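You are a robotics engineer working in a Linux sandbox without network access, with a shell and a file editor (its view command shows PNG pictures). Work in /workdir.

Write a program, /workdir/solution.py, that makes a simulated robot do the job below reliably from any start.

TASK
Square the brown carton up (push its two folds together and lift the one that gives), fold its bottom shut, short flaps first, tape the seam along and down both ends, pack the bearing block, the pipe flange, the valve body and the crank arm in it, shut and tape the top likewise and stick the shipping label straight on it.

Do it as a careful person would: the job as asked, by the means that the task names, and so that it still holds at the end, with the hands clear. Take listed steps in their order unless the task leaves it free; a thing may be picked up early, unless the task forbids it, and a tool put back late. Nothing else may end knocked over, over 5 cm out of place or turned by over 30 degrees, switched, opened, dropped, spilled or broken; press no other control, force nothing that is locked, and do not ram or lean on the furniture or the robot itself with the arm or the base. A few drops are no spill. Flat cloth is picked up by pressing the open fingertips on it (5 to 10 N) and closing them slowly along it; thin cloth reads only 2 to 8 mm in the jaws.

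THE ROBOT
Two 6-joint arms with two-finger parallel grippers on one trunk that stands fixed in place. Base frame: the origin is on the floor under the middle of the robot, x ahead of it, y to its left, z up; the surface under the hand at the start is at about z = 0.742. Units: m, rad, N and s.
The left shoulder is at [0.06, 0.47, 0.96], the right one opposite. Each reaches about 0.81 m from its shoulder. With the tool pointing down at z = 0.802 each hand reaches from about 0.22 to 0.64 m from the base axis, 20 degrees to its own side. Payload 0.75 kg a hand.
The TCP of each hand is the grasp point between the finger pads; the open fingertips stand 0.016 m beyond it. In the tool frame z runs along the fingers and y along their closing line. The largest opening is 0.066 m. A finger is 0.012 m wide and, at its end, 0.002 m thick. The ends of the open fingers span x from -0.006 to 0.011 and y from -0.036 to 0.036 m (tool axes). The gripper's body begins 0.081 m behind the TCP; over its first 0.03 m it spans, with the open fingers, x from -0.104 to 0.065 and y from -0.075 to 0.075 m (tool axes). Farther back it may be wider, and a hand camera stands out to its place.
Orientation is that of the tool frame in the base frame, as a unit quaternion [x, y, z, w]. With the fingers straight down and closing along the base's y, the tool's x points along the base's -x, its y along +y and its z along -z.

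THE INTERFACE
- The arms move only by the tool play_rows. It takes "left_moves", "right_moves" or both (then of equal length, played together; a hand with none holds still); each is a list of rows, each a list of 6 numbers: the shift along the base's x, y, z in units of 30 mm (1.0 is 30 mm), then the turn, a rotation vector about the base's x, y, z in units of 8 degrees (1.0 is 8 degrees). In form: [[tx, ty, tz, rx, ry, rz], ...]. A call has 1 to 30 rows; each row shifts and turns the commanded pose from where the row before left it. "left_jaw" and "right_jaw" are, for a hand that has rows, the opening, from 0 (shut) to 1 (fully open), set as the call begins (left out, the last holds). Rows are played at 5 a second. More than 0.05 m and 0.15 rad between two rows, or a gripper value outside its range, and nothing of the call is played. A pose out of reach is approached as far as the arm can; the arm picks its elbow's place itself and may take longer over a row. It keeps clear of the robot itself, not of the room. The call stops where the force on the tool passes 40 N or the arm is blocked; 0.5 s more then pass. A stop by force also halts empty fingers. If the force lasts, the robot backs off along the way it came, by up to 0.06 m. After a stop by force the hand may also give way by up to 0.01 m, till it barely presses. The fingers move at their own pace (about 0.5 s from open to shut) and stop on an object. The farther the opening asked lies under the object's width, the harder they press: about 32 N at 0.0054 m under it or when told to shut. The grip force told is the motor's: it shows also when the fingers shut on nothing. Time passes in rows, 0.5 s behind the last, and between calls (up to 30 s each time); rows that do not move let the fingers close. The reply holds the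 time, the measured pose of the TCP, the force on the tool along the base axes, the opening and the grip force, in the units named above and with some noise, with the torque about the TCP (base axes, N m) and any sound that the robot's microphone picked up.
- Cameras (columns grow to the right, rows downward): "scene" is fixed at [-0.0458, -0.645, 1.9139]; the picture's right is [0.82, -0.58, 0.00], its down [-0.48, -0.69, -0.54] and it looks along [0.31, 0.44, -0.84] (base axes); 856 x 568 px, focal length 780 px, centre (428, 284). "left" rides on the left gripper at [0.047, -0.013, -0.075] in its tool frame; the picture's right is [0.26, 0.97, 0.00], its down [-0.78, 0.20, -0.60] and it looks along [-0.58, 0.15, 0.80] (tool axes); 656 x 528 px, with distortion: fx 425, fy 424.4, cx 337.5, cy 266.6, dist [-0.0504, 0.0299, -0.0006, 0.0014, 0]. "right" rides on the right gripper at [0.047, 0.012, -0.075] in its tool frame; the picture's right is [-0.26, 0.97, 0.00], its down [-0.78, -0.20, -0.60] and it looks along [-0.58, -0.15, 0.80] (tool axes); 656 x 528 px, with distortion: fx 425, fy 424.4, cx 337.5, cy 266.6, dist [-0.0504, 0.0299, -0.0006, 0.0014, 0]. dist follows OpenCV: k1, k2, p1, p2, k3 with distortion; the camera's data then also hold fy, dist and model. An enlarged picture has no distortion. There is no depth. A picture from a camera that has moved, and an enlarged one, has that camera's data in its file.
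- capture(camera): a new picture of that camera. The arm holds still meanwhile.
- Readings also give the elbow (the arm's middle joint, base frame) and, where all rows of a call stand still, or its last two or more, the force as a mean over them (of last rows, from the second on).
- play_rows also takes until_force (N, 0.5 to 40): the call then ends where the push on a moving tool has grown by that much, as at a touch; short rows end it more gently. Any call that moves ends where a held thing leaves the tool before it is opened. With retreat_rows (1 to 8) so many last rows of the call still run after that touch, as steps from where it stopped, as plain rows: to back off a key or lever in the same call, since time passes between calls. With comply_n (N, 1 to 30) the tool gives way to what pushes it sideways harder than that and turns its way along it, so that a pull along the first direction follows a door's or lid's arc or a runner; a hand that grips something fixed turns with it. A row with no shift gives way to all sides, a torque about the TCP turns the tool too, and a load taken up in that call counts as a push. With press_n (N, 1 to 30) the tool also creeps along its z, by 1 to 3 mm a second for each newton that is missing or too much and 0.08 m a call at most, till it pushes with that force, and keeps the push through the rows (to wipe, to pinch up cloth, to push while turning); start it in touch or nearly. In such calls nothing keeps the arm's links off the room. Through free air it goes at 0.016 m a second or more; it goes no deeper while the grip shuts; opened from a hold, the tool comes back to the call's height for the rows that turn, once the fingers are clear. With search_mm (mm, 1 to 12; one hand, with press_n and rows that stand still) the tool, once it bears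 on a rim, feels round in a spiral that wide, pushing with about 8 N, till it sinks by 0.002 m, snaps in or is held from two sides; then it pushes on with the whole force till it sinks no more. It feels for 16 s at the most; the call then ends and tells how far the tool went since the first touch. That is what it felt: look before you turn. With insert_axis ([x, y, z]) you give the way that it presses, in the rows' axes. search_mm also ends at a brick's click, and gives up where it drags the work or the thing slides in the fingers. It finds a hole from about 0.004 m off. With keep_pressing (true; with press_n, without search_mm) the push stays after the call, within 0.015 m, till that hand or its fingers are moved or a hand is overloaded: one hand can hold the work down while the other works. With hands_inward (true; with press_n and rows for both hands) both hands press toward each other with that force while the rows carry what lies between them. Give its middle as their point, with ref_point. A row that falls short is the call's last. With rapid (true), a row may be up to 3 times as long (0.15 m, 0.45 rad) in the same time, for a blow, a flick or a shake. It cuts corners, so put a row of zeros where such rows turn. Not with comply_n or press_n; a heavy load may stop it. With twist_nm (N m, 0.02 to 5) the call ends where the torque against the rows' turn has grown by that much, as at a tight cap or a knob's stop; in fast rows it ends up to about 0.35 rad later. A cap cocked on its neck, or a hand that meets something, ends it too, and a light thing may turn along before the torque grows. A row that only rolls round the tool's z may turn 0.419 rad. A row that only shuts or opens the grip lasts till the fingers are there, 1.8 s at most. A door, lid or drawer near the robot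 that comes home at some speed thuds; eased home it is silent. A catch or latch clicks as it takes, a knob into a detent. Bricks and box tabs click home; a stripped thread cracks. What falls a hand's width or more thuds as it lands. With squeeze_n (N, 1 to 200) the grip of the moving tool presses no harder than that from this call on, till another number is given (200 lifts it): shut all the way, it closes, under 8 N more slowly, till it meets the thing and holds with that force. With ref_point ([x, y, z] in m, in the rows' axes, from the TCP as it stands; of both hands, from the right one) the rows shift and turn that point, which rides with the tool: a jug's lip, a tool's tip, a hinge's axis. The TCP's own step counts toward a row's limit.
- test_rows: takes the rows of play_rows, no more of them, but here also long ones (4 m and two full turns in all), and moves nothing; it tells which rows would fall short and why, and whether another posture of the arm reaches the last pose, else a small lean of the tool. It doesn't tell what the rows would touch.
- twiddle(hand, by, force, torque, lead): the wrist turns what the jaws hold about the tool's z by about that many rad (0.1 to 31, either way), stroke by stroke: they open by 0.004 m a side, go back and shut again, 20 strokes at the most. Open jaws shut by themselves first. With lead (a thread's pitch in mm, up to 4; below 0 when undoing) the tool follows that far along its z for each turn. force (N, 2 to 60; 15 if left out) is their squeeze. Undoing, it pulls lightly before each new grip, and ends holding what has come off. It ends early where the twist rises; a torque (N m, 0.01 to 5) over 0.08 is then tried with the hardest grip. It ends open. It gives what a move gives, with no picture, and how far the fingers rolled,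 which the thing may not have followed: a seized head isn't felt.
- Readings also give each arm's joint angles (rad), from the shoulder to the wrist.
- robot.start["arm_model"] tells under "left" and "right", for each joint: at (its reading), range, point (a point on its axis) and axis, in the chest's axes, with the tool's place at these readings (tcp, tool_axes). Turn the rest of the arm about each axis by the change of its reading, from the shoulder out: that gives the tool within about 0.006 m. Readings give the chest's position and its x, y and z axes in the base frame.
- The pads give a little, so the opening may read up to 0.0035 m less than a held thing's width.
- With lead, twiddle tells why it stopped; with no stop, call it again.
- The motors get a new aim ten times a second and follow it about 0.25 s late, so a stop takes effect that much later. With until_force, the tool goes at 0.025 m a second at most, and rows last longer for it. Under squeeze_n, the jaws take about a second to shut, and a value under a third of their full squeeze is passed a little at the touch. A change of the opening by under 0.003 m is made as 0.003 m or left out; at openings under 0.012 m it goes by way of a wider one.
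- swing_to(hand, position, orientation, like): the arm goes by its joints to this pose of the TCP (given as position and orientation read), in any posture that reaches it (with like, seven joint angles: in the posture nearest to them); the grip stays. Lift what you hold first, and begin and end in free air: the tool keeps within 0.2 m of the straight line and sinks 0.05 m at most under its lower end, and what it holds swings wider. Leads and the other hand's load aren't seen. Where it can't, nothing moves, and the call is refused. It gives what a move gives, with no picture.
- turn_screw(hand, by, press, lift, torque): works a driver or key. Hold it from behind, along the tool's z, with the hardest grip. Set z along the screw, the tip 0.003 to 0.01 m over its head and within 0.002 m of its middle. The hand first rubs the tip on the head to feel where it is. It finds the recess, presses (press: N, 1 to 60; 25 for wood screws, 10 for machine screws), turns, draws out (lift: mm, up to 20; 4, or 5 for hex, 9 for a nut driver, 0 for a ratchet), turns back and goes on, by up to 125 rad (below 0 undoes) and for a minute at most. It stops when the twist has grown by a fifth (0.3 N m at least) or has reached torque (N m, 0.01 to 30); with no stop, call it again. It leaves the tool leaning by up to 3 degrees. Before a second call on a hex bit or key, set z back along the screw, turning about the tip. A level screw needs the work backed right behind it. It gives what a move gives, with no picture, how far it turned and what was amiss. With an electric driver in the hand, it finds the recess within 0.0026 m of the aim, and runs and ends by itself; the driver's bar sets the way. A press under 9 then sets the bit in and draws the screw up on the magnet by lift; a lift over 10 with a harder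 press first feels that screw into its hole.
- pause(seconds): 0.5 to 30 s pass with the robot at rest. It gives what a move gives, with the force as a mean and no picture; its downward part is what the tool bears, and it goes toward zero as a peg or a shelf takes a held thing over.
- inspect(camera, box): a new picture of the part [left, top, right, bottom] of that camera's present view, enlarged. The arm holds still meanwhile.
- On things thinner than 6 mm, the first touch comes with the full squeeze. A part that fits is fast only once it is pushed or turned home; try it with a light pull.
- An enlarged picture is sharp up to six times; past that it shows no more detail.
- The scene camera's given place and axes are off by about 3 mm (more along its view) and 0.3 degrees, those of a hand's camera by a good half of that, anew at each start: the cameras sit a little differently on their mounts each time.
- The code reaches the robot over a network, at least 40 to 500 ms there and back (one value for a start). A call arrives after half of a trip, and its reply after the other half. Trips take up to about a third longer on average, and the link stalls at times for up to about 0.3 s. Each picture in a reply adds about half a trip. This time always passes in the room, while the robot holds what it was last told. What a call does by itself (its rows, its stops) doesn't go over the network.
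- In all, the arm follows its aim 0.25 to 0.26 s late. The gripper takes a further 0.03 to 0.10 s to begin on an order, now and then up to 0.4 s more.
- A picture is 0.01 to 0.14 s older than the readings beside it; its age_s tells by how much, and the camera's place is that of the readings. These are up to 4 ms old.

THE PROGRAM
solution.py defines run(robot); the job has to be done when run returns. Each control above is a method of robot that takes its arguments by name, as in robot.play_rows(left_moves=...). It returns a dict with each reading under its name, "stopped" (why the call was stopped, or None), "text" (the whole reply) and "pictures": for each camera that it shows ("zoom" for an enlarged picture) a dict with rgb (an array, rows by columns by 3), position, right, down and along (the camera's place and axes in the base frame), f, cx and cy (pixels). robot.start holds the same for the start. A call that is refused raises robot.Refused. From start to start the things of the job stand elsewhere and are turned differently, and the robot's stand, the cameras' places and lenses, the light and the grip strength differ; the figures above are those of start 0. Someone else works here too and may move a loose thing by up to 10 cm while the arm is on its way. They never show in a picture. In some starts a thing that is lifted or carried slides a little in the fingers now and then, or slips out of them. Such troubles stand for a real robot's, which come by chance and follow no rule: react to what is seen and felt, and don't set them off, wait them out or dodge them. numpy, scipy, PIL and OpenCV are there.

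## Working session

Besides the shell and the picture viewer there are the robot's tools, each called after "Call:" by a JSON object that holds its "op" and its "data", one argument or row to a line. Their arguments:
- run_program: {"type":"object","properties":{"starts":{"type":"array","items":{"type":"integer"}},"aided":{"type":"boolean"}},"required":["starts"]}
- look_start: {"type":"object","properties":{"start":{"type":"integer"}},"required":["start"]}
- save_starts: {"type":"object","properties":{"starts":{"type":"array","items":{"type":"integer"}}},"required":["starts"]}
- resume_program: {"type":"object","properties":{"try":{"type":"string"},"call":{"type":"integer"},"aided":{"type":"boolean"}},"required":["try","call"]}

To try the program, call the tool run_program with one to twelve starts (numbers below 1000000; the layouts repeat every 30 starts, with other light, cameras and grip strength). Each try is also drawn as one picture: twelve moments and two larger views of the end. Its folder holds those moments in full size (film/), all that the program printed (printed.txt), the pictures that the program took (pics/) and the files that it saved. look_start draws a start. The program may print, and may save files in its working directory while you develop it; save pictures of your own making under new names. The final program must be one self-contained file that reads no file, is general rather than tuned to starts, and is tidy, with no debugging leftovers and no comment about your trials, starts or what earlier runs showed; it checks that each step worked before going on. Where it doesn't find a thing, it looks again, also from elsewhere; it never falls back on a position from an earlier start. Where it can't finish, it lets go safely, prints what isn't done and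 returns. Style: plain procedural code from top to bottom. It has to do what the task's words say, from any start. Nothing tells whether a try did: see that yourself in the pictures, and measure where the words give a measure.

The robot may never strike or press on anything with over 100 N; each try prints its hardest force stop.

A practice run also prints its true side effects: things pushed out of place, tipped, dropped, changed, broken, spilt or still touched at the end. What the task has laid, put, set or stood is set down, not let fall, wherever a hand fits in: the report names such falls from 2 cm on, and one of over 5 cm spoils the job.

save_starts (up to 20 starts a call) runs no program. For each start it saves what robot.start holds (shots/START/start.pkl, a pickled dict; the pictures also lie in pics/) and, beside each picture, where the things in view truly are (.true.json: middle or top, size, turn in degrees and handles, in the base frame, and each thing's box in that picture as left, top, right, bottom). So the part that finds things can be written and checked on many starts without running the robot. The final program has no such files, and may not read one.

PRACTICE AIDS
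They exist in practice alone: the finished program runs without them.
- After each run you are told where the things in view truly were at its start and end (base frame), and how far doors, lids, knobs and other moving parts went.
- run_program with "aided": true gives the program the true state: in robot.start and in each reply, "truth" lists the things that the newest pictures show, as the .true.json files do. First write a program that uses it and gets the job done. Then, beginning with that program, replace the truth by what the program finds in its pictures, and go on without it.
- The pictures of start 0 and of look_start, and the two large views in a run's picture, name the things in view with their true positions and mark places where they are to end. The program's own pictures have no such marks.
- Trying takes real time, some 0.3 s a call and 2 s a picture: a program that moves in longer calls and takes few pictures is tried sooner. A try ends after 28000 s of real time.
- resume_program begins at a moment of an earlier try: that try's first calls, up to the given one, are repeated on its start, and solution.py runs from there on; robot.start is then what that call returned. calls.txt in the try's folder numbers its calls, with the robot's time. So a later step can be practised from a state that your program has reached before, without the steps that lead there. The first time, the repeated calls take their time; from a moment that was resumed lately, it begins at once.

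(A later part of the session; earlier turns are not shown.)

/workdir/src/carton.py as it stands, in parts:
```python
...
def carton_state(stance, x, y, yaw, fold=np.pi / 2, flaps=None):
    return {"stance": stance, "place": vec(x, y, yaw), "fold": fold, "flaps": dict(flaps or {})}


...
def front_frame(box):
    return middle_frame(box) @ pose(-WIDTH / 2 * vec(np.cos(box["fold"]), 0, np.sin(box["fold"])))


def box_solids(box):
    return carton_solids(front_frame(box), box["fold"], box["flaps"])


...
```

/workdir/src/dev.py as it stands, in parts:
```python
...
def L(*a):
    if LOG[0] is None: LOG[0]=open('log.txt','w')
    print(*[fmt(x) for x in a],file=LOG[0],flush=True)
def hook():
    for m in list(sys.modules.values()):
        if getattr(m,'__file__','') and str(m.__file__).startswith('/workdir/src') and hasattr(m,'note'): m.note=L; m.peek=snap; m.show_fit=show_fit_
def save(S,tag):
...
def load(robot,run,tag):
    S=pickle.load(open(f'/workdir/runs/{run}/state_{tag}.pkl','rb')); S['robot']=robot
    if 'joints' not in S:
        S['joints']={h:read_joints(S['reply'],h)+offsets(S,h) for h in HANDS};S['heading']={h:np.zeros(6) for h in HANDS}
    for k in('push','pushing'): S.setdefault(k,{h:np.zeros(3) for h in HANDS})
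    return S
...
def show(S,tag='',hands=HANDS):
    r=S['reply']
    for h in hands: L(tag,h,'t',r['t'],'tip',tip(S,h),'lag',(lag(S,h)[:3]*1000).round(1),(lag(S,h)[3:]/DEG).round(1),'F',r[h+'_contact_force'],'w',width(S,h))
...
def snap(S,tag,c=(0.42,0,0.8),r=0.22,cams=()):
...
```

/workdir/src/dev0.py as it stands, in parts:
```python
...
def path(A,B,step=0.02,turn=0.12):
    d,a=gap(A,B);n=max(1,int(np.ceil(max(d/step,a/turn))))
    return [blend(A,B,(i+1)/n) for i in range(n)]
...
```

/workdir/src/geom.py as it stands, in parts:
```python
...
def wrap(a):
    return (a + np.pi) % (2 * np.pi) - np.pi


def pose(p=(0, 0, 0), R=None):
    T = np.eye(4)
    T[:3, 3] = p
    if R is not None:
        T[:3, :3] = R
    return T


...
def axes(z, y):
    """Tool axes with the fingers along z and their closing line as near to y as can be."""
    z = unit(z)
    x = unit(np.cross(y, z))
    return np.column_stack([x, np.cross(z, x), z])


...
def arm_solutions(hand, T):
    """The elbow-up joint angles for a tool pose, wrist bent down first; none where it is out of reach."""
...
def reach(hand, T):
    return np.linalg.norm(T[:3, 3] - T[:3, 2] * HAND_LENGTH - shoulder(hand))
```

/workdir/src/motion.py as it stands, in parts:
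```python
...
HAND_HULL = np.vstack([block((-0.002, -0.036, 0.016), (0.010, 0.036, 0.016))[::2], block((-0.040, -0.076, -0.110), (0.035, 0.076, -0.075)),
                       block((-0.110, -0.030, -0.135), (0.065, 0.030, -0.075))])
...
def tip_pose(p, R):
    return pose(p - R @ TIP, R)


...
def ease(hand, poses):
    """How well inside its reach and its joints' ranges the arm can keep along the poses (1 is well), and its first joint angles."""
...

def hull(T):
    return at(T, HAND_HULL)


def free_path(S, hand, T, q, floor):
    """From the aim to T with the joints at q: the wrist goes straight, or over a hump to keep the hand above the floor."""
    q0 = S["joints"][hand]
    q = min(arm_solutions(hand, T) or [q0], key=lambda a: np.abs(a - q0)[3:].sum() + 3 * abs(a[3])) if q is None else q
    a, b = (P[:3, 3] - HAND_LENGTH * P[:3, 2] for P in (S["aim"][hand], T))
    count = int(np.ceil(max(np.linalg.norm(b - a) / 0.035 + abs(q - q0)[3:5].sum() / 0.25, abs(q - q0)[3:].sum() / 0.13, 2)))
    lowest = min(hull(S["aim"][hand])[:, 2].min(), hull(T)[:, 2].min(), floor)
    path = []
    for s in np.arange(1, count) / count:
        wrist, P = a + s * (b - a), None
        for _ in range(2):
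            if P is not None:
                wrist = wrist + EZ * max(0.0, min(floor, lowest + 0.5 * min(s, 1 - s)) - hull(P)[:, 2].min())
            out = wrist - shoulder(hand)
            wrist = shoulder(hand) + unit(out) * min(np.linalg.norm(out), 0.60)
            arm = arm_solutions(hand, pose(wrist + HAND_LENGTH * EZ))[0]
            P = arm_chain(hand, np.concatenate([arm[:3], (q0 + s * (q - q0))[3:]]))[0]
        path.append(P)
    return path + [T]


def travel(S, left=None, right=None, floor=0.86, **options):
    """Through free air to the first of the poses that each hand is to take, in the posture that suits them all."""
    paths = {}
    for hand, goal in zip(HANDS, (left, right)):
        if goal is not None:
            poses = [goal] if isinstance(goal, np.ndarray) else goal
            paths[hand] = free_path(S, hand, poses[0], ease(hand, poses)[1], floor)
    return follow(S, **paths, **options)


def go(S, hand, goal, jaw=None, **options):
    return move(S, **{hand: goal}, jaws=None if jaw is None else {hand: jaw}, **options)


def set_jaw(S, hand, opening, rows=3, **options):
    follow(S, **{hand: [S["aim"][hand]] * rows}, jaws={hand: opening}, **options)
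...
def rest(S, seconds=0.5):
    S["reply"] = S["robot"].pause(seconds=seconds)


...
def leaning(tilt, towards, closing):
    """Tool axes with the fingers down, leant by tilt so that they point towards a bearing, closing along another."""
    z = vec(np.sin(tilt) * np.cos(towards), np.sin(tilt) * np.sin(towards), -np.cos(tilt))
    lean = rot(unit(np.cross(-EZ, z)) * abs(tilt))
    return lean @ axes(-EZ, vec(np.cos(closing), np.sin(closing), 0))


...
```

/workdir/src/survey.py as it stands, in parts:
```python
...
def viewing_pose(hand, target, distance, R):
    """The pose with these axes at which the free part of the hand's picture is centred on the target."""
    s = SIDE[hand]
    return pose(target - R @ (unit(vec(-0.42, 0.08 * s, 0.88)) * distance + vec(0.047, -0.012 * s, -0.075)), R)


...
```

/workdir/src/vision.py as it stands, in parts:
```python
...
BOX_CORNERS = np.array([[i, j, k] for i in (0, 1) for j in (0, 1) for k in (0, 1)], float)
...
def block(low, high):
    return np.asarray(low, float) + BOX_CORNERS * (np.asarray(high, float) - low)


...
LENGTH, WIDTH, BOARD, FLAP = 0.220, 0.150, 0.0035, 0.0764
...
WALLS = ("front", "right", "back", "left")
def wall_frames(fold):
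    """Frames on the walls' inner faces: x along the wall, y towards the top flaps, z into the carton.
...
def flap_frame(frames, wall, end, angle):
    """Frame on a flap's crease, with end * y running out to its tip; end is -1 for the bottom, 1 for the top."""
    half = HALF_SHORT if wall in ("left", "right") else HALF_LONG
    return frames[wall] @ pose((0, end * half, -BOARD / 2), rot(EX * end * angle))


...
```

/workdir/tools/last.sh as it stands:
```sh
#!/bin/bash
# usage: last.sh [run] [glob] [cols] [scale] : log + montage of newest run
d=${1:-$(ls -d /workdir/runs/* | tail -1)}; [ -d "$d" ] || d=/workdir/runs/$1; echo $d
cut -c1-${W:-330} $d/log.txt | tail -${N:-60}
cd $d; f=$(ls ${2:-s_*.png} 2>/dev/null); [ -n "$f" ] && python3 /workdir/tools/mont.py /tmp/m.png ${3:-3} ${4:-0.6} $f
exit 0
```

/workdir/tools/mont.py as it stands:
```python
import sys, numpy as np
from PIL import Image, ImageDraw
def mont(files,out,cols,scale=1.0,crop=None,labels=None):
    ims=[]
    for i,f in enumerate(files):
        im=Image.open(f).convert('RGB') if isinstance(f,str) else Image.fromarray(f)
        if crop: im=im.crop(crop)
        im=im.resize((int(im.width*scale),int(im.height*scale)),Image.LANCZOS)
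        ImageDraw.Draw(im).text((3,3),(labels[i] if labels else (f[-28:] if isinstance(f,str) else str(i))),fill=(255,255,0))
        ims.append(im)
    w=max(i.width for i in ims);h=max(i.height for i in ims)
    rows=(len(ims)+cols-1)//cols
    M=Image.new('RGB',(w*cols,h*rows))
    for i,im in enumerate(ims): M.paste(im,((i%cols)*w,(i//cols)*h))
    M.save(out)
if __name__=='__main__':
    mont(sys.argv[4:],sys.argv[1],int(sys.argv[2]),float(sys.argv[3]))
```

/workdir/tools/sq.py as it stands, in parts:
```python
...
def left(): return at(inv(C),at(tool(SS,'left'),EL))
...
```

View /tmp/m.png

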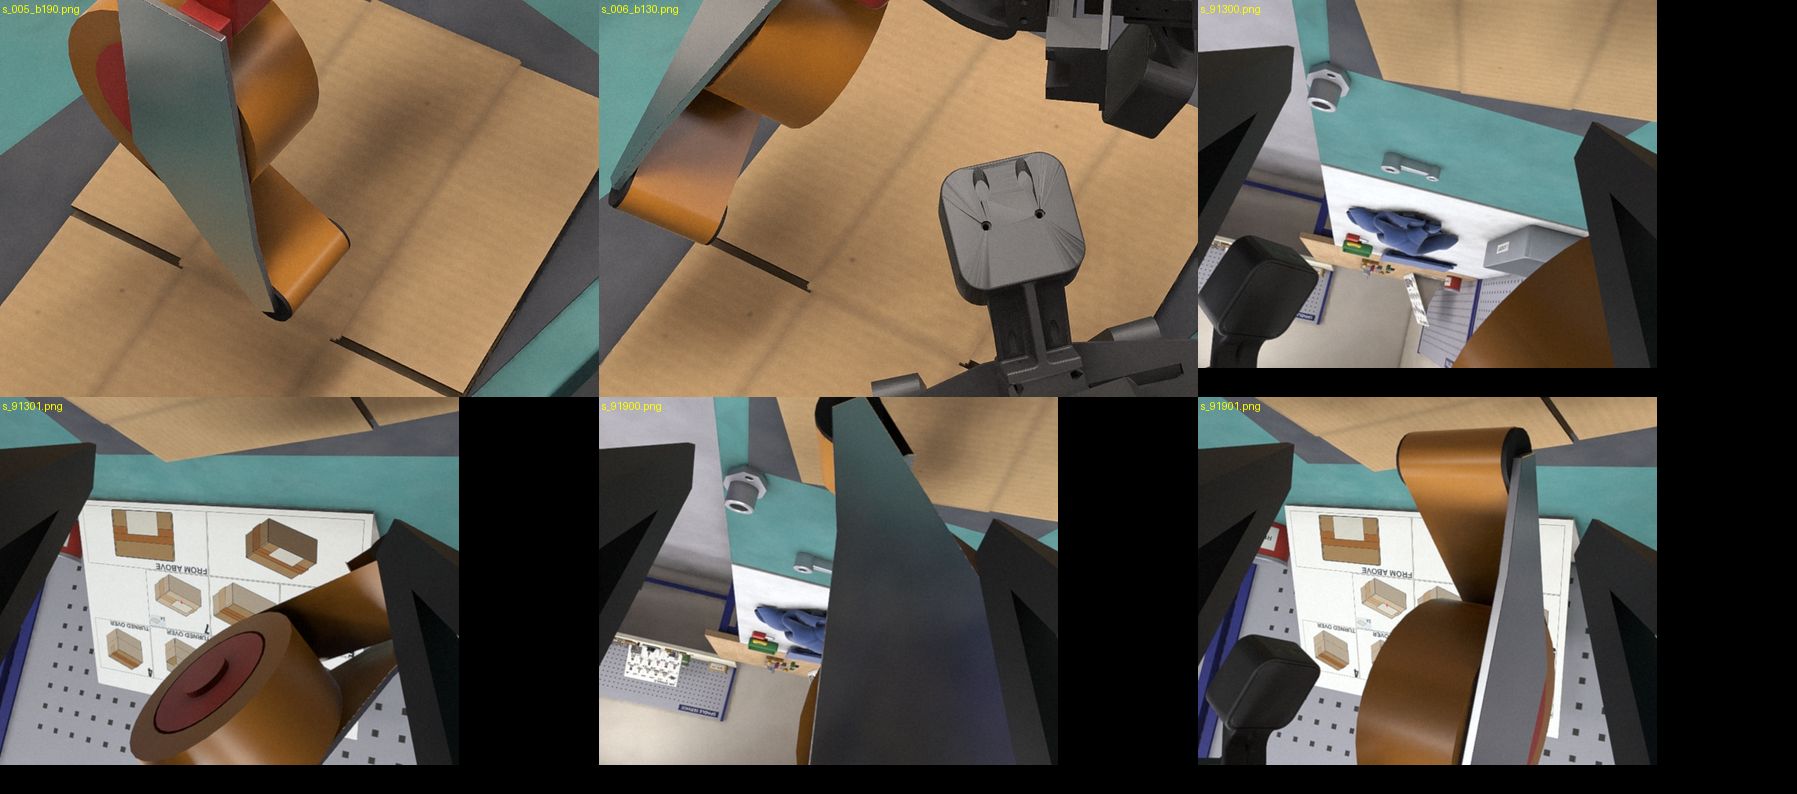

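```bash
cd /workdir; cat > solution.py <<'EOF'
import sys; sys.path[:0]=['/workdir/src','/workdir/tools']
from carton import *
from dev import *
import time
hook()
ROLLER=vec(.1415,-.05,.769)
def gun_pose(p,t,lean):
    R=np.column_stack([-EZ,-t,np.cross(EZ,t)])@rz(-lean)
    return pose(p-R@ROLLER,R)
def look2(S,tag,c,r=0.1,cams=()):
    rr=snap(S,tag,c=c,r=r,cams=cams)
    for t in rr['truth']:
        if 'tape' in t['name']: L('   ',t)
    show(S,tag,['right']);L('   ',S['reply']['text'][-200:].replace('\n','|') if 'sound' in S['reply']['text'] else '', S['reply']['right_torque'])
def run(robot):
    S=load(robot,'031_start8','rolled');Hd=S['Hd']
    t=vec(np.cos(150*DEG),np.sin(150*DEG),0)
    p=vec(0.50,-0.17,0.752+0.012)+0.13*t
    T=viewing_pose('left',p-0.04*t,0.25,leaning(20*DEG,-70*DEG,20*DEG));L(ease('left',[T]))
    travel(S,left=T);rest(S)
    look2(S,'a',p-0.04*t,0.1,['left'])
    S['push']['right']=0*EZ
    go(S,'right',gun_pose(p+0.025*EZ,t,10*DEG)@Hd,step=0.004)
    look2(S,'b',p-0.04*t,0.1,['left'])
    go(S,'right',gun_pose(p+0.025*EZ+0.03*t,t,40*DEG)@Hd,step=0.008,turn=0.05)
    look2(S,'c',p-0.04*t,0.1,['left'])
    go(S,'right',gun_pose(p+0.04*EZ+0.05*t,t,70*DEG)@Hd,step=0.008,turn=0.05)
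    look2(S,'d',p-0.04*t,0.1,['left'])
    L(S['reply']['text'])
EOF
```

```text
(no output)
```

Call:
{"op": "resume_program", "data": {
  "try": "031_start8",
  "call": 72,
  "aided": true
}}

```text
start 8: the program ran to its end; ended at 96 s after 13 calls; force stops 0; side effects: ct gun is still touched; picture: runs/034_start8/film.png
truly, at the start (base frame, m): brown carton middle [0.447, 0.015, 0.744], turned -75.0 degrees; bearing block middle [0.4, 0.297, 0.754], turned 110.0 degrees; brown carton inside top [0.404, 0.003, 0.82], turned -75.0 degrees; pipe flange middle [0.323, -0.298, 0.757], turned 79.0 degrees; valve body middle [0.474, 0.313, 0.757], turned -98.0 degrees; crank arm middle [0.445, -0.506, 0.752], turned -4.0 degrees; shipping label middle [0.586, 0.265, 0.815], turned -107.0 degrees; brown carton back bottom flap middle [0.4, -0.153, 0.753], turned to 0.0 degrees (shut 90.0, open 0.0); brown carton front bottom flap middle [0.361, -0.008, 0.744], turned to 0.0 degrees (shut 90.0, open 0.0); brown carton left wall middle [0.438, 0.049, 0.75], turned to 2.0 degrees (shut 90.0, open 0.0); brown carton left bottom flap middle [0.356, 0.027, 0.75], turned to 0.0 degrees (shut 90.0, open 0.0); brown carton back wall middle [0.485, -0.13, 0.753], turned to 178.0 degrees (shut 90.0, open 0.0); brown carton left top flap middle [0.52, 0.07, 0.75], turned to 0.0 degrees (shut 90.0, open 0.0); label feeder middle [0.611, 0.258, 0.777], turned -107.0 degrees; brown carton front top flap middle [0.533, 0.037, 0.744], turned to 0.0 degrees (shut 90.0, open 0.0); brown carton back top flap middle [0.571, -0.107, 0.753], turned to 0.0 degrees (shut 90.0, open 0.0)
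truly, at the end (base frame, m): brown carton middle [0.436, 0.045, 0.748], turned -75.0 degrees; brown carton inside top [0.394, 0.03, 0.824], turned -75.0 degrees; pipe flange middle [0.323, -0.298, 0.757], turned 79.0 degrees; valve body middle [0.474, 0.313, 0.757], turned -98.0 degrees; crank arm middle [0.445, -0.506, 0.752], turned -4.0 degrees; shipping label middle [0.586, 0.265, 0.815], turned -107.0 degrees; red tape gun middle [0.475, -0.156, 0.828], turned 147.0 degrees; brown carton front bottom flap middle [0.35, 0.021, 0.748], turned to 0.0 degrees (shut 90.0, open 0.0); brown carton back wall middle [0.475, -0.1, 0.751], turned to 178.0 degrees (shut 90.0, open 0.0); brown carton left bottom flap middle [0.345, 0.056, 0.755], turned to 0.0 degrees (shut 90.0, open 0.0); brown carton back top flap middle [0.561, -0.077, 0.751], turned to 0.0 degrees (shut 90.0, open 0.0); brown carton back bottom flap middle [0.389, -0.124, 0.751], turned to 0.4 degrees (shut 90.0, open 0.0); brown carton left wall middle [0.427, 0.078, 0.755], turned to 2.0 degrees (shut 90.0, open 0.0); brown carton front top flap middle [0.522, 0.068, 0.748], turned to 0.0 degrees (shut 90.0, open 0.0); brown carton left top flap middle [0.509, 0.1, 0.755], turned to 0.0 degrees (shut 90.0, open 0.0); leaflet middle [0.863, -0.191, 0.873], turned -90.0 degrees
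truly, parts that move: brown carton back bottom flap turns from 90 (shut) to 0 (open) degrees: 0 at the start, 0 to 0.4 on the way, 0.4 at the end; brown carton front bottom flap turns from 90 (shut) to 0 (open) degrees: 0 at the start, 0 to 0 on the way, 0 at the end; brown carton left wall turns from 90 (shut) to 0 (open) degrees: 2 at the start, 2 to 2 on the way, 2 at the end; brown carton left bottom flap turns from 90 (shut) to 0 (open) degrees: 0 at the start, 0 to 0 on the way, 0 at the end; brown carton back wall turns from 90 (shut) to 0 (open) degrees: 178 at the start, 178 to 178 on the way, 178 at the end; brown carton left top flap turns from 90 (shut) to 0 (open) degrees: 0 at the start, 0 to 0 on the way, 0 at the end; brown carton front top flap turns from 90 (shut) to 0 (open) degrees: 0 at the start, 0 to 0 on the way, 0 at the end; brown carton back top flap turns from 90 (shut) to 0 (open) degrees: 0 at the start, 0 to 0 on the way, 0 at the end
```

```bash
cd /workdir; W=260 tools/last.sh "" "s_*.png" 4 0.56
```

```text
/workdir/runs/034_start8
[0.998, [0.9738, 0.6792, 1.1759, 0.1034, 0.9498, -0.2938]]
a carton [0.436, 0.045, 0.748] -75.0 2 kw=178 lw=2
    {'name': 'red tape gun', 'centre': [0.446, -0.14, 0.896], 'size': [0.307, 0.125, 0.058], 'yaw': 135.0, 'tilt': 93, 'foot_top_z': [0.732, 1.059], 'handles': [[0.444, -0.144, 0.991]]}
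a right t 86.4 tip [0.454, -0.1237, 0.9612] lag [1.1, 4.1, -4.9] [0.4, -0.4, 0.7] F [6.1, 1.5, -1.1] w 0.0217
     [0.18, 0.42, -0.02]
b carton [0.436, 0.045, 0.744] -75.0 0 kw=178 lw=2
    {'name': 'red tape gun', 'centre': [0.443, -0.137, 0.916], 'size': [0.307, 0.125, 0.058], 'yaw': 136.0, 'tilt': 92, 'foot_top_z': [0.753, 1.079], 'handles': [[0.44, -0.14, 1.011]]}
b right t 88.8 tip [0.4499, -0.1205, 0.9811] lag [5.0, 1.0, 0.1] [0.8, -0.2, 0.0] F [-0.9, -0.8, -11.9] w 0.0217
     [0.12, -0.19, 0.03]
c carton [0.436, 0.045, 0.744] -75.0 0 kw=178 lw=2
    {'name': 'red tape gun', 'centre': [0.464, -0.148, 0.867], 'size': [0.307, 0.125, 0.058], 'yaw': 146.0, 'tilt': 92, 'foot_top_z': [0.708, 1.026], 'handles': [[0.501, -0.175, 0.95]]}
c right t 92.2 tip [0.4986, -0.1476, 0.9273] lag [5.8, -0.4, -4.6] [0.7, 0.4, -0.8] F [-7.4, -1.5, 1.7] w 0.0217
     [-0.3, -0.08, -0.16]
d carton [0.436, 0.045, 0.748] -75.0 2 kw=178 lw=2
    {'name': 'red tape gun', 'centre': [0.475, -0.156, 0.828], 'size': [0.307, 0.125, 0.058], 'yaw': 147.0, 'tilt': 92, 'foot_top_z': [0.713, 0.942], 'handles': [[0.543, -0.2, 0.878]]}
d right t 95.4 tip [0.5324, -0.1689, 0.868] lag [-5.0, 7.4, -24.0] [-1.4, 2.2, 0.3] F [-2.4, -3.2, 11.0] w 0.0217
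     [-0.26, 0.18, 0.06]
t: 95.4
left_position: [0.3699, -0.0276, 0.8757]
left_orientation: [0.586, 0.795, -0.078, 0.136]
left_contact_force: [-4.1, 7.2, 1.0]
left_torque: [0.04, 0.12, 0.1]
left_grip_width: 0.0661
left_grasp_force: 0.0
left_joint angles: [0.997, 0.696, 0.0, 1.168, 0.059, 0.97, -0.298]
left_elbow: [0.189, 0.27, 1.1519]
right_position: [0.5316, -0.192, 0.8698]
right_orientation: [0.681, -0.076, 0.334, -0.647]
right_contact_force: [-2.4, -3.2, 11.0]
right_torque: [-0.26, 0.18, 0.06]
right_grip_width: 0.0217
right_grasp_force: 27.9
right_joint angles: [0.3, 0.784, 0.0, 1.93, 2.429, 1.302, 1.48]
right_elbow: [0.3021, -0.3951, 1.1308]
right joints allow a turn about the tool's z of: [1.571, -4.538]
chest position: [-0.0, 0.0001, 0.9601]
chest axes: [[1.0, 0.0, 0.0], [0.0, 1.0, 0.0], [0.0, 0.0, 1.0]]
```

View /tmp/m.png

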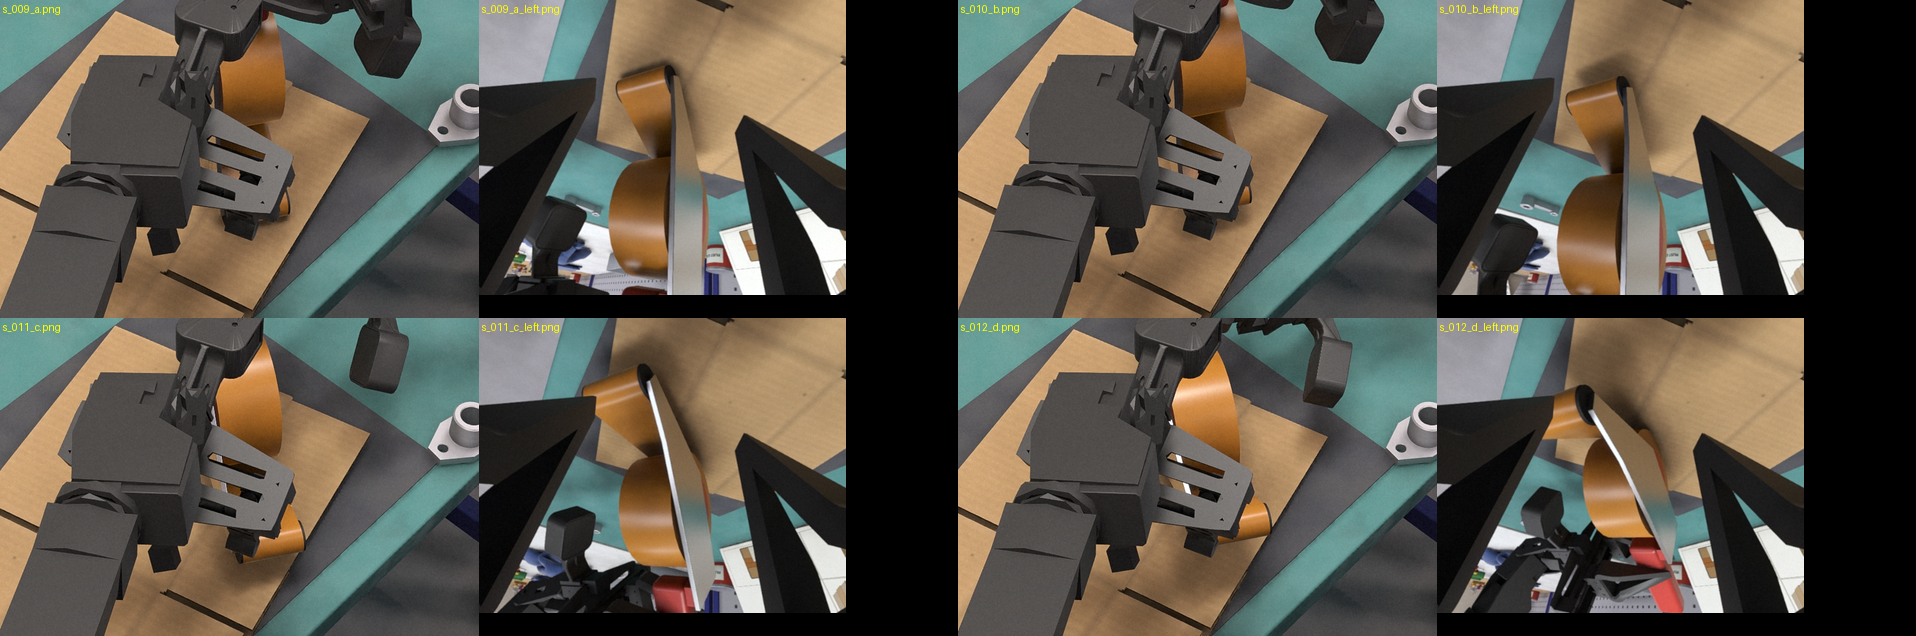

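```bash
cd /workdir
cat > /tmp/reach.py <<'EOF'
import sys; sys.path[:0]=['/workdir/src','/workdir/tools']
from carton import *
import itertools
ROLLER=vec(.1415,-.05,.769)
def gun_pose(p,t,lean):
    R=np.column_stack([-EZ,-t,np.cross(EZ,t)])@rz(-lean)
    return pose(p-R@ROLLER,R)
def path(x,y,yaw,H,Hd):
    t=vec(-np.sin(yaw),np.cos(yaw),0);c=vec(x,y,H)
    P=[(-.15,-.05,0),(-.1255,-.05,0),(-.12,.012,0),(-.05,.012,0),(0.03,.012,-20),(.12,.012,-50),(.1255,-.05,-55),(.14,-.05,-25)]
    return [gun_pose(c+a*t+b*EZ,t,l*DEG)@Hd for a,b,l in P]
for tilt in (0,20):
  Hd=pose((-0.055,-0.018,0.764),ry(-tilt*DEG)@axes(-EZ,EY))
  for x in (.34,.38,.42,.45):
    print('tilt',tilt,'x',x,' yaw:',list(range(60,131,10)))
    for y in (0,-.04,-.08,-.12):
        print('   y',y,' '.join('%5.2f'%max(-1,min(ease('right',path(x,y,yaw*DEG,H,Hd))[0] for H in (.85,.923))) for yaw in range(60,131,10)))
EOF
python3 /tmp/reach.py
```

```text
tilt 0 x 0.34  yaw: [60, 70, 80, 90, 100, 110, 120, 130]
   y 0 -1.00 -1.00 -0.65 -0.08  0.17 -1.00 -1.00 -1.00
   y -0.04 -1.00 -1.00 -0.65 -0.07  0.56 -1.00 -1.00 -1.00
   y -0.08 -1.00 -1.00 -0.65 -0.06  0.65  0.15 -1.00 -1.00
   y -0.12 -1.00 -1.00 -0.67 -0.03  0.51  0.49 -1.00 -1.00
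tilt 0 x 0.38  yaw: [60, 70, 80, 90, 100, 110, 120, 130]
   y 0 -1.00 -1.00 -0.39  0.17 -1.00 -1.00 -1.00 -1.00
   y -0.04 -1.00 -0.97 -0.36  0.21 -1.00 -1.00 -1.00 -1.00
   y -0.08 -1.00 -0.92 -0.33  0.28  0.21 -1.00 -1.00 -1.00
   y -0.12 -1.00 -0.88 -0.29  0.37  0.50 -1.00 -1.00 -1.00
tilt 0 x 0.42  yaw: [60, 70, 80, 90, 100, 110, 120, 130]
   y 0 -1.00 -0.75 -0.13 -1.00 -1.00 -1.00 -1.00 -1.00
   y -0.04 -1.00 -0.66 -0.09  0.01 -1.00 -1.00 -1.00 -1.00
   y -0.08 -1.00 -0.60 -0.03  0.30 -1.00 -1.00 -1.00 -1.00
   y -0.12 -1.00 -0.54  0.04  0.54 -1.00 -1.00 -1.00 -1.00
tilt 0 x 0.45  yaw: [60, 70, 80, 90, 100, 110, 120, 130]
   y 0 -1.00 -0.55  0.03 -1.00 -1.00 -1.00 -1.00 -1.00
   y -0.04 -1.00 -0.47  0.09 -1.00 -1.00 -1.00 -1.00 -1.00
   y -0.08 -1.00 -0.40  0.16 -1.00 -1.00 -1.00 -1.00 -1.00
   y -0.12 -0.92 -0.32  0.26 -0.03 -1.00 -1.00 -1.00 -1.00
tilt 20 x 0.34  yaw: [60, 70, 80, 90, 100, 110, 120, 130]
   y 0 -1.00 -1.00 -1.00 -1.00 -1.00 -1.00 -1.00 -1.00
   y -0.04 -1.00 -1.00 -1.00 -1.00 -0.59 -1.00 -1.00 -1.00
   y -0.08 -1.00 -1.00 -1.00 -1.00 -0.64 -1.00 -1.00 -1.00
   y -0.12 -1.00 -1.00 -1.00 -1.00 -0.75  0.08 -1.00 -1.00
tilt 20 x 0.38  yaw: [60, 70, 80, 90, 100, 110, 120, 130]
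   y 0 -1.00 -1.00 -1.00 -1.00 -1.00 -1.00 -1.00 -1.00
   y -0.04 -1.00 -1.00 -1.00 -1.00 -1.00 -1.00 -1.00 -1.00
   y -0.08 -1.00 -1.00 -1.00 -1.00 -1.00 -1.00 -1.00 -1.00
   y -0.12 -1.00 -1.00 -1.00 -1.00  0.12 -1.00 -1.00 -1.00
tilt 20 x 0.42  yaw: [60, 70, 80, 90, 100, 110, 120, 130]
   y 0 -1.00 -1.00 -1.00 -1.00 -1.00 -1.00 -1.00 -1.00
   y -0.04 -1.00 -1.00 -1.00 -1.00 -1.00 -1.00 -1.00 -1.00
   y -0.08 -1.00 -1.00 -1.00 -1.00 -1.00 -1.00 -1.00 -1.00
   y -0.12 -1.00 -1.00 -1.00 -0.38 -1.00 -1.00 -1.00 -1.00
tilt 20 x 0.45  yaw: [60, 70, 80, 90, 100, 110, 120, 130]
   y 0 -1.00 -1.00 -1.00 -1.00 -1.00 -1.00 -1.00 -1.00
   y -0.04 -1.00 -1.00 -1.00 -1.00 -1.00 -1.00 -1.00 -1.00
   y -0.08 -1.00 -1.00 -1.00 -1.00 -1.00 -1.00 -1.00 -1.00
   y -0.12 -1.00 -1.00 -1.00 -1.00 -1.00 -1.00 -1.00 -1.00
```

```bash
cd /workdir; cat > /tmp/reach.py <<'EOF'
import sys; sys.path[:0]=['/workdir/src','/workdir/tools']
from carton import *
import itertools
ROLLER=vec(.1415,-.05,.769)
def gun_pose(p,t,lean):
    R=np.column_stack([-EZ,-t,np.cross(EZ,t)])@rz(-lean)
    return pose(p-R@ROLLER,R)
def path(x,y,yaw,H,Hd):
    t=vec(-np.sin(yaw),np.cos(yaw),0);c=vec(x,y,H)
    P=[(-.15,-.05,0),(-.1255,-.05,0),(-.12,.012,0),(-.05,.012,0),(0.03,.012,-20),(0.08,.012,-35),(.12,.012,-50),(.1255,-.05,-55),(.14,-.05,-25)]
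    return [gun_pose(c+a*t+b*EZ,t,l*DEG)@Hd for a,b,l in P]
def ease2(hand,poses,br):
    margin = min(1.0, (0.602 - max(reach(hand, T) for T in poses)) / 0.05)
    if margin<-0.05: return -1
    qs=[]
    for T in poses:
        q=arm_solutions(hand,T)[0]
        if br: q=vec(*q[:3],wrap(q[3]+np.pi),-q[4],wrap(q[5]+np.pi))
        qs.append(q if not qs else qs[-1]+wrap(q-qs[-1]))
    qs=np.array(qs)
    room = np.minimum(qs - JOINT_LOW, JOINT_HIGH - qs).min(0) / (vec(20, 12, 20, 35, 20, 35) * DEG)
    return max(-1,min(margin,room.min(),np.abs(qs[:, 4]).min() / (25 * DEG)))
for tilt,gx,ro,br in ((0,-.055,0,1),(0,-.055,1,1),(45,-.07,0,0),(45,-.07,1,0),(55,-.1,0,0),(55,-.1,1,0),(35,-.06,1,0)):
  Hd=pose((gx,-0.018,0.764),ry(-tilt*DEG)@axes(-EZ,-EY if ro else EY))
  print('tilt',tilt,'rolled',ro,'branch',br,' yaw:',list(range(30,121,10)))
  for x in (.36,.44):
    for y in (-.02,-.06,-.10):
        print('   ',x,y,' '.join('%5.2f'%min(ease2('right',path(x,y,yaw*DEG,H,Hd),br) for H in (.85,.923)) for yaw in range(30,121,10)))
EOF
python3 /tmp/reach.py
```

```text
tilt 0 rolled 0 branch 1  yaw: [30, 40, 50, 60, 70, 80, 90, 100, 110, 120]
    0.36 -0.02  0.08 -1.00 -1.00 -1.00 -1.00 -1.00 -1.00 -1.00 -1.00 -1.00
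    0.36 -0.06 -0.05 -1.00 -1.00 -1.00 -1.00 -1.00 -1.00 -1.00 -1.00 -1.00
    0.36 -0.1 -1.00 -1.00 -1.00 -1.00 -1.00 -1.00 -1.00 -1.00 -1.00 -1.00
    0.44 -0.02 -0.07 -1.00 -1.00 -1.00 -1.00 -1.00 -1.00 -1.00 -1.00 -1.00
    0.44 -0.06 -1.00 -1.00 -1.00 -1.00 -1.00 -1.00 -1.00 -1.00 -1.00 -1.00
    0.44 -0.1 -1.00 -1.00 -1.00 -1.00 -1.00 -1.00 -1.00 -1.00 -1.00 -1.00
tilt 0 rolled 1 branch 1  yaw: [30, 40, 50, 60, 70, 80, 90, 100, 110, 120]
    0.36 -0.02  0.30  1.00  1.00  1.00  1.00  1.00  0.91  0.05 -1.00 -1.00
    0.36 -0.06  1.00  1.00  1.00  1.00  1.00  1.00  1.00  0.42 -1.00 -1.00
    0.36 -0.1  1.00  1.00  1.00  1.00  1.00  1.00  1.00  0.74 -0.01 -1.00
    0.44 -0.02  0.17  0.90  0.94  0.93  1.00  0.39 -1.00 -1.00 -1.00 -1.00
    0.44 -0.06  0.99  0.96  0.98  1.00  1.00  0.68 -1.00 -1.00 -1.00 -1.00
    0.44 -0.1  1.00  1.00  1.00  1.00  1.00  0.91  0.06 -1.00 -1.00 -1.00
tilt 45 rolled 0 branch 0  yaw: [30, 40, 50, 60, 70, 80, 90, 100, 110, 120]
    0.36 -0.02 -1.00 -1.00 -1.00 -1.00 -1.00 -1.00 -1.00 -1.00 -1.00 -1.00
    0.36 -0.06 -1.00 -1.00 -1.00 -1.00 -1.00 -1.00 -1.00 -1.00 -1.00 -1.00
    0.36 -0.1 -1.00 -1.00 -1.00 -1.00 -1.00 -1.00 -1.00 -1.00 -1.00 -1.00
    0.44 -0.02 -1.00 -1.00 -1.00 -1.00 -1.00 -1.00 -1.00 -1.00 -1.00 -1.00
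    0.44 -0.06 -1.00 -1.00 -1.00 -1.00 -1.00 -1.00 -1.00 -1.00 -1.00 -1.00
    0.44 -0.1 -1.00 -1.00 -1.00 -1.00 -1.00 -1.00 -1.00 -1.00 -1.00 -1.00
tilt 45 rolled 1 branch 0  yaw: [30, 40, 50, 60, 70, 80, 90, 100, 110, 120]
    0.36 -0.02 -1.00 -1.00 -1.00  0.62  0.42 -1.00 -1.00 -1.00 -1.00 -1.00
    0.36 -0.06 -1.00 -1.00  0.19  1.00  0.77  0.19 -1.00 -1.00 -1.00 -1.00
    0.36 -0.1 -1.00 -1.00  0.91  1.00  1.00  0.50 -1.00 -1.00 -1.00 -1.00
    0.44 -0.02 -1.00 -1.00 -1.00 -1.00 -1.00 -1.00 -1.00 -1.00 -1.00 -1.00
    0.44 -0.06 -1.00 -1.00  0.27  0.19 -1.00 -1.00 -1.00 -1.00 -1.00 -1.00
    0.44 -0.1 -1.00 -1.00  1.00  0.46 -1.00 -1.00 -1.00 -1.00 -1.00 -1.00
tilt 55 rolled 0 branch 0  yaw: [30, 40, 50, 60, 70, 80, 90, 100, 110, 120]
    0.36 -0.02 -1.00 -1.00 -1.00 -1.00 -1.00 -1.00 -1.00 -1.00 -1.00 -1.00
    0.36 -0.06 -1.00 -1.00 -1.00 -1.00 -1.00 -1.00 -1.00 -1.00 -1.00 -1.00
    0.36 -0.1 -1.00 -1.00 -1.00 -1.00 -1.00 -1.00 -1.00 -1.00 -1.00 -1.00
    0.44 -0.02 -1.00 -1.00 -1.00 -1.00 -1.00 -1.00 -1.00 -1.00 -1.00 -1.00
    0.44 -0.06 -1.00 -1.00 -1.00 -1.00 -1.00 -1.00 -1.00 -1.00 -1.00 -1.00
    0.44 -0.1 -1.00 -1.00 -1.00 -1.00 -1.00 -1.00 -1.00 -1.00 -1.00 -1.00
tilt 55 rolled 1 branch 0  yaw: [30, 40, 50, 60, 70, 80, 90, 100, 110, 120]
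    0.36 -0.02 -1.00 -1.00 -1.00 -1.00 -1.00 -1.00 -1.00 -1.00 -1.00 -1.00
    0.36 -0.06 -1.00 -1.00 -1.00  0.21 -1.00 -1.00 -1.00 -1.00 -1.00 -1.00
    0.36 -0.1 -1.00 -1.00 -1.00  0.62  0.12 -1.00 -1.00 -1.00 -1.00 -1.00
    0.44 -0.02 -1.00 -1.00 -1.00 -1.00 -1.00 -1.00 -1.00 -1.00 -1.00 -1.00
    0.44 -0.06 -1.00 -1.00 -1.00 -1.00 -1.00 -1.00 -1.00 -1.00 -1.00 -1.00
    0.44 -0.1 -1.00 -1.00 -1.00 -1.00 -1.00 -1.00 -1.00 -1.00 -1.00 -1.00
tilt 35 rolled 1 branch 0  yaw: [30, 40, 50, 60, 70, 80, 90, 100, 110, 120]
    0.36 -0.02 -1.00 -1.00  0.28  1.00  0.74  0.47 -1.00 -1.00 -1.00 -1.00
    0.36 -0.06 -1.00 -1.00  0.76  1.00  0.65  0.64  0.16 -1.00 -1.00 -1.00
    0.36 -0.1 -1.00  0.48  0.88  0.90  0.58  0.66  0.10 -1.00 -1.00 -1.00
    0.44 -0.02 -1.00 -1.00  0.35  0.59 -1.00 -1.00 -1.00 -1.00 -1.00 -1.00
    0.44 -0.06 -1.00 -1.00  1.00  0.80  0.24 -1.00 -1.00 -1.00 -1.00 -1.00
    0.44 -0.1 -1.00  0.67  1.00  0.68  0.50 -1.00 -1.00 -1.00 -1.00 -1.00
```

```bash
cd /workdir; cat > /tmp/reach2.py <<'EOF'
exec(open('/tmp/reach.py').read().split('for tilt,gx')[0])
def path(x,y,yaw,H,Hd):
    t=vec(-np.sin(yaw),np.cos(yaw),0);c=vec(x,y,H)
    P=[(-.14,-.05,-5),(-.1255,-.05,-5),(-.12,.012,-5),(-.05,.012,-10),(0.03,.012,-10),(0.08,.012,-30),(.12,.012,-48),(.1255,-.05,-48),(.14,-.05,-25)]
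    return [gun_pose(c+a*t+b*EZ,t,l*DEG)@Hd for a,b,l in P]
for tilt in (-20,-10,0,10):
  Hd=pose((-.058,-0.018,0.764),ry(-tilt*DEG)@axes(-EZ,EY))
  print('tilt',tilt,' yaw:',list(range(80,116,5)))
  for x in (.34,.38,.42):
    for y in (-.04,-.08,-.12):
        print('   ',x,y,' '.join('%5.2f'%min(ease2('right',path(x,y,yaw*DEG,H,Hd),0) for H in (.85,.923)) for yaw in range(80,116,5)))
Hd=pose((-.058,-0.018,0.764),axes(-EZ,EY))
for H in (.85,.923):
  for T in path(.38,-.08,95*DEG,H,Hd): print(T[:3,3].round(2),(arm_solutions('right',T)[0]/DEG).round(),round(reach('right',T),3))
EOF
python3 /tmp/reach2.py
```

```text
tilt -20  yaw: [80, 85, 90, 95, 100, 105, 110, 115]
    0.34 -0.04  0.28  0.51  0.76  1.00  1.00  0.69  0.30 -0.49
    0.34 -0.08  0.32  0.57  0.86  1.00  1.00  1.00  0.72  0.37
    0.34 -0.12  0.38  0.67  0.98  1.00  1.00  1.00  0.97  0.75
    0.38 -0.04  0.48  0.71  0.95  0.79  0.39 -0.31 -1.00 -1.00
    0.38 -0.08  0.56  0.82  1.00  1.00  0.75  0.38 -0.27 -1.00
    0.38 -0.12  0.66  0.95  1.00  1.00  1.00  0.71  0.36 -0.23
    0.42 -0.04  0.65  0.88  0.48 -0.13 -1.00 -1.00 -1.00 -1.00
    0.42 -0.08  0.75  1.00  0.80  0.40 -0.26 -1.00 -1.00 -1.00
    0.42 -0.12  0.89  1.00  1.00  0.69  0.30 -0.45 -1.00 -1.00
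tilt -10  yaw: [80, 85, 90, 95, 100, 105, 110, 115]
    0.34 -0.04 -0.08  0.17  0.43  0.72  1.00  0.73  0.34 -0.03
    0.34 -0.08 -0.06  0.21  0.50  0.82  1.00  1.00  0.73  0.38
    0.34 -0.12 -0.02  0.26  0.60  0.86  0.81  0.83  0.91  0.74
    0.38 -0.04  0.16  0.41  0.69  0.83  0.43  0.04 -1.00 -1.00
    0.38 -0.08  0.21  0.49  0.79  1.00  0.78  0.40  0.03 -1.00
    0.38 -0.12  0.29  0.59  0.93  1.00  1.00  0.71  0.36  0.02
    0.42 -0.04  0.38  0.64  0.53  0.12 -1.00 -1.00 -1.00 -1.00
    0.42 -0.08  0.46  0.74  0.84  0.44  0.05 -1.00 -1.00 -1.00
    0.42 -0.12  0.56  0.87  1.00  0.71  0.33 -0.03 -1.00 -1.00
tilt 0  yaw: [80, 85, 90, 95, 100, 105, 110, 115]
    0.34 -0.04 -0.60 -0.23  0.06  0.37  0.71  0.68  0.29 -1.00
    0.34 -0.08 -0.59 -0.21  0.10  0.44  0.82  0.89  0.68  0.32
    0.34 -0.12 -0.60 -0.19  0.15  0.55  0.59  0.58  0.64  0.68
    0.38 -0.04 -0.24  0.05  0.35  0.67  0.39 -0.00 -1.00 -1.00
    0.38 -0.08 -0.19  0.11  0.43  0.78  0.73  0.35 -0.02 -1.00
    0.38 -0.12 -0.13  0.19  0.55  0.86  0.83  0.66  0.31 -0.03
    0.42 -0.04  0.03  0.31  0.50  0.09 -1.00 -1.00 -1.00 -1.00
    0.42 -0.08  0.10  0.40  0.72  0.40  0.01 -1.00 -1.00 -1.00
    0.42 -0.12  0.19  0.52  0.88  0.66  0.29 -1.00 -1.00 -1.00
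tilt 10  yaw: [80, 85, 90, 95, 100, 105, 110, 115]
    0.34 -0.04 -1.00 -1.00 -0.55 -0.05  0.32  0.54  0.18 -1.00
    0.34 -0.08 -1.00 -1.00 -0.54 -0.02  0.40  0.75  0.56  0.22
    0.34 -0.12 -1.00 -1.00 -0.56  0.04  0.49  0.41  0.43  0.53
    0.38 -0.04 -1.00 -0.54 -0.06  0.29  0.25 -1.00 -1.00 -1.00
    0.38 -0.08 -1.00 -0.46  0.00  0.39  0.59  0.24 -1.00 -1.00
    0.38 -0.12 -1.00 -0.35  0.09  0.53  0.67  0.54  0.21 -1.00
    0.42 -0.04 -0.58 -0.08  0.25 -0.04 -1.00 -1.00 -1.00 -1.00
    0.42 -0.08 -0.45 -0.01  0.35  0.27 -1.00 -1.00 -1.00 -1.00
    0.42 -0.12 -0.29  0.10  0.49  0.53  0.18 -1.00 -1.00 -1.00
[ 0.53 -0.06  1.  ] [23. 47. 67. 98. 73. 60.] 0.535
[ 0.52 -0.06  1.  ] [24. 44. 72. 98. 73. 57.] 0.522
[ 0.51 -0.06  1.06] [24. 38. 71. 96. 72. 65.] 0.525
[ 0.43 -0.07  1.06] [ 28.  23.  97. 102.  71.  48.] 0.445
[ 0.35 -0.08  1.06] [ 32.  12. 115. 107.  68.  40.] 0.375
[ 0.23 -0.09  1.05] [ 45.  -2. 137. 120.  63.   8.] 0.276
[ 0.13 -0.1   1.02] [ 62.  -7. 152. 142.  61. -27.] 0.206
[ 0.13 -0.1   0.96] [ 64.  10. 154. 148.  76. -39.] 0.194
[ 0.18 -0.09  0.99] [ 51.   4. 146. 132.  69.  -4.] 0.231
[ 0.53 -0.06  1.07] [23. 41. 63. 94. 72. 70.] 0.546
[ 0.52 -0.06  1.07] [24. 38. 68. 95. 72. 68.] 0.532
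[ 0.51 -0.06  1.14] [24. 34. 63. 93. 71. 77.] 0.544
[ 0.43 -0.07  1.14] [28. 17. 90. 97. 69. 61.] 0.468
[ 0.35 -0.08  1.14] [ 32.   5. 108. 101.  65.  54.] 0.401
[ 0.23 -0.09  1.12] [ 45. -12. 130. 111.  56.  25.] 0.308
[ 0.13 -0.1   1.09] [ 62. -21. 145. 131.  46. -10.] 0.237
[ 0.13 -0.1   1.03] [ 64. -10. 151. 142.  58. -26.] 0.206
[ 0.18 -0.09  1.07] [ 51. -11. 142. 125.  57.  13.] 0.253
```

```bash
cd /workdir
python3 - <<'EOF'
s=open('src/motion.py').read()
s=s.replace('''def hull(T):
    return at(T, HAND_HULL)
''','''def hull(T):
    return at(T, HAND_HULL)


def hand_solids(opening):
    """The two fingers, then the rest of the hand, in the tool's frame."""
    finger = np.where(BOX_CORNERS[:, 2:] > 0, block((-0.002, 0, 0), (0.010, 0.003, 0.016)), block((-0.032, 0, -0.045), (0.028, 0.024, 0)))
    side = [finger + (0, opening / 2, 0), block((-0.032, opening / 2, -0.081), (0.028, opening / 2 + 0.028, -0.045))]
    return np.array([part * vec(1, s, 1) for part in side for s in (1, -1)] + [
        block((-0.040, -0.076, -0.111), (0.035, 0.076, -0.079)), block((0.030, -0.030, -0.095), (0.066, 0.030, -0.062)),
        block((-0.112, -0.030, -0.137), (-0.040, 0.030, -0.086)), block((-0.036, -0.036, -0.230), (0.036, 0.036, -0.111))])


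def clearance(ours, theirs):
    """The least distance between two sets of blocks, a little short if anything; negative where they overlap."""
    edges = np.vstack([(s[:, [1, 2, 4]] - s[:, :1]).reshape(-1, 3) for s in (ours, theirs)])
    edges /= np.linalg.norm(edges, axis=1, keepdims=True) * np.where(edges @ (0.9, 0.3, 0.1) < 0, -1, 1)[:, None]
    edges = edges[np.unique(np.round(edges, 1) @ (441, 21, 1), return_index=True)[1]]
    i, j = np.triu_indices(len(edges), 1)
    ways = np.vstack([edges, np.cross(edges[i], edges[j]), edges[i] + edges[j], edges[i] - edges[j]])
    ways /= np.maximum(np.linalg.norm(ways, axis=1, keepdims=True), 1e-9)
    a, b = ours @ ways.T, theirs @ ways.T
    return np.maximum(a.min(1)[:, None] - b.max(1)[None], b.min(1)[None] - a.max(1)[:, None]).max(2).min()


def best_of(options, *ratings):
    """The option whose worst rating is the best, and that rating; the cheaper ratings come first, ties go to the earlier option."""
    best = (None, -np.inf)
    for option in options:
        score = 1.0
        for rating in ratings:
            score = min(score, rating(option))
            if score <= best[1]:
                break
        else:
            best = (option, score)
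            if score >= 0.95:
                break
    return best
''')
open('src/motion.py','w').write(s)
EOF
cat > src/flaps.py <<'EOF'
from carton import *

# ---------------------------------------------------------------- folding the flaps of the standing carton
# It stands with its seam running towards the robot: "left" is then its near end and "back" its long side on the robot's left.

FLAP_LIMIT = 135 * DEG


def crease(box, wall, angle):
    """Frame on an upper flap: x along its crease, -y out to its tip, -z out of its outer face."""
    return front_frame(box) @ flap_frame(wall_frames(box["fold"]), wall, -1, angle)


def on_flap(box, wall, angle, along, out, off=0.0):
    return at(crease(box, wall, angle), (along, -out, -BOARD / 2 - off))


def solids_without(box, *walls):
    keep = [3 * k + n for k, wall in enumerate(WALLS) for n in range(3) if n != 1 or wall not in walls]
    return box_solids(box)[keep]


def hand_turns(tilts, closings=range(0, 360, 45)):
    return [leaning(tilt * DEG, towards * DEG, closing * DEG) for tilt in tilts for towards in (range(0, 360, 30) if tilt else [0]) for closing in closings]


def short_flap_stroke(box, wall, along, R):
    """The shut fingers' poses from above the flap's outside to where they have bent it as far as it goes."""
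    start = box["flaps"].get((wall, -1), 0.0)
    angles = np.linspace(start, FLAP_LIMIT, 9)
    points = [on_flap(box, wall, a, along, np.interp(a / DEG, (30, 110), (0.062, 0.030)), 0.003) for a in angles]
    first = on_flap(box, wall, start, along, 0.062, 0.025)
    return [tip_pose(p, R) for p in [first + 0.03 * EZ, first] + points]


def plan_short_flap(box, hand, wall):
    others, own, fingers = solids_without(box, wall), box_solids(box | {"flaps": box["flaps"] | {(wall, -1): FLAP_LIMIT}}), hand_solids(0.0)
    strokes = (short_flap_stroke(box, wall, along, R) for R in hand_turns((0, 10, 20)) for along in (0, 0.025, -0.025))
    return best_of(strokes, lambda poses: ease(hand, poses[::2])[0], lambda poses: clearance(at(poses[-1], fingers), others) / 0.008,
                   lambda poses: min(clearance(at(T, fingers), others) for T in poses[1:-1:2]) / 0.008)
EOF
python3 - <<'EOF'
import sys,time; sys.path[:0]=['/workdir/src','/workdir/tools']
from flaps import *
for st in ('bottom up','upright'):
  for x in (.36,.42):
    box=carton_state(st,x,-.07,90*DEG)
    for hand,wall in (('right','left'),('right','right'),('left','left')):
        t=time.time();p,s=plan_short_flap(box,hand,wall)
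        print(st,x,hand,wall,round(s,2),round(time.time()-t,2),p[-1][:3,3].round(3),p[-1][:3,2].round(2),p[-1][:3,0].round(2))
print([crease(box,w,0)[:3,3] for w in WALLS])
EOF
```

```text
bottom up 0.36 right left 0.89 0.6 [ 0.276 -0.046  0.914] [-0.17  0.3  -0.94] [-0.03 -0.95 -0.3 ]
bottom up 0.36 right right 0.07 0.45 [ 0.444 -0.046  0.914] [ 0.17  0.3  -0.94] [ 0.03 -0.95 -0.3 ]
bottom up 0.36 left left 0.13 0.48 [ 0.27  -0.041  0.914] [ 0.17  0.   -0.98] [-0. -1. -0.]
bottom up 0.42 right left 0.89 0.59 [ 0.336 -0.046  0.914] [-0.17  0.3  -0.94] [-0.03 -0.95 -0.3 ]
bottom up 0.42 right right -1.72 0.42 [ 0.503 -0.102  0.912] [ 0.3   0.17 -0.94] [-0.03  0.98  0.17]
bottom up 0.42 left left 0.1 0.46 [ 0.327 -0.041  0.913] [ 0.34  0.   -0.94] [-0. -1. -0.]
upright 0.36 right left 0.89 0.59 [ 0.276 -0.046  0.84 ] [-0.17  0.3  -0.94] [-0.03 -0.95 -0.3 ]
upright 0.36 right right 0.62 0.47 [ 0.444 -0.046  0.84 ] [ 0.17  0.3  -0.94] [ 0.03 -0.95 -0.3 ]
upright 0.36 left left 0.39 0.51 [ 0.276 -0.094  0.84 ] [-0.17 -0.3  -0.94] [-0.03  0.95 -0.3 ]
upright 0.42 right left 0.89 0.59 [ 0.336 -0.046  0.84 ] [-0.17  0.3  -0.94] [-0.03 -0.95 -0.3 ]
upright 0.42 right right -0.68 0.42 [ 0.502 -0.069  0.839] [ 0.3   0.17 -0.94] [ 0.03 -0.98 -0.17]
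upright 0.42 left left 0.13 0.47 [ 0.33  -0.041  0.839] [ 0.17  0.   -0.98] [-0. -1. -0.]
[array([ 0.42   , -0.14675,  0.84495]), array([ 0.53175, -0.07   ,  0.84115]), array([0.42   , 0.00675, 0.84495]), array([ 0.30825, -0.07   ,  0.84115])]
```

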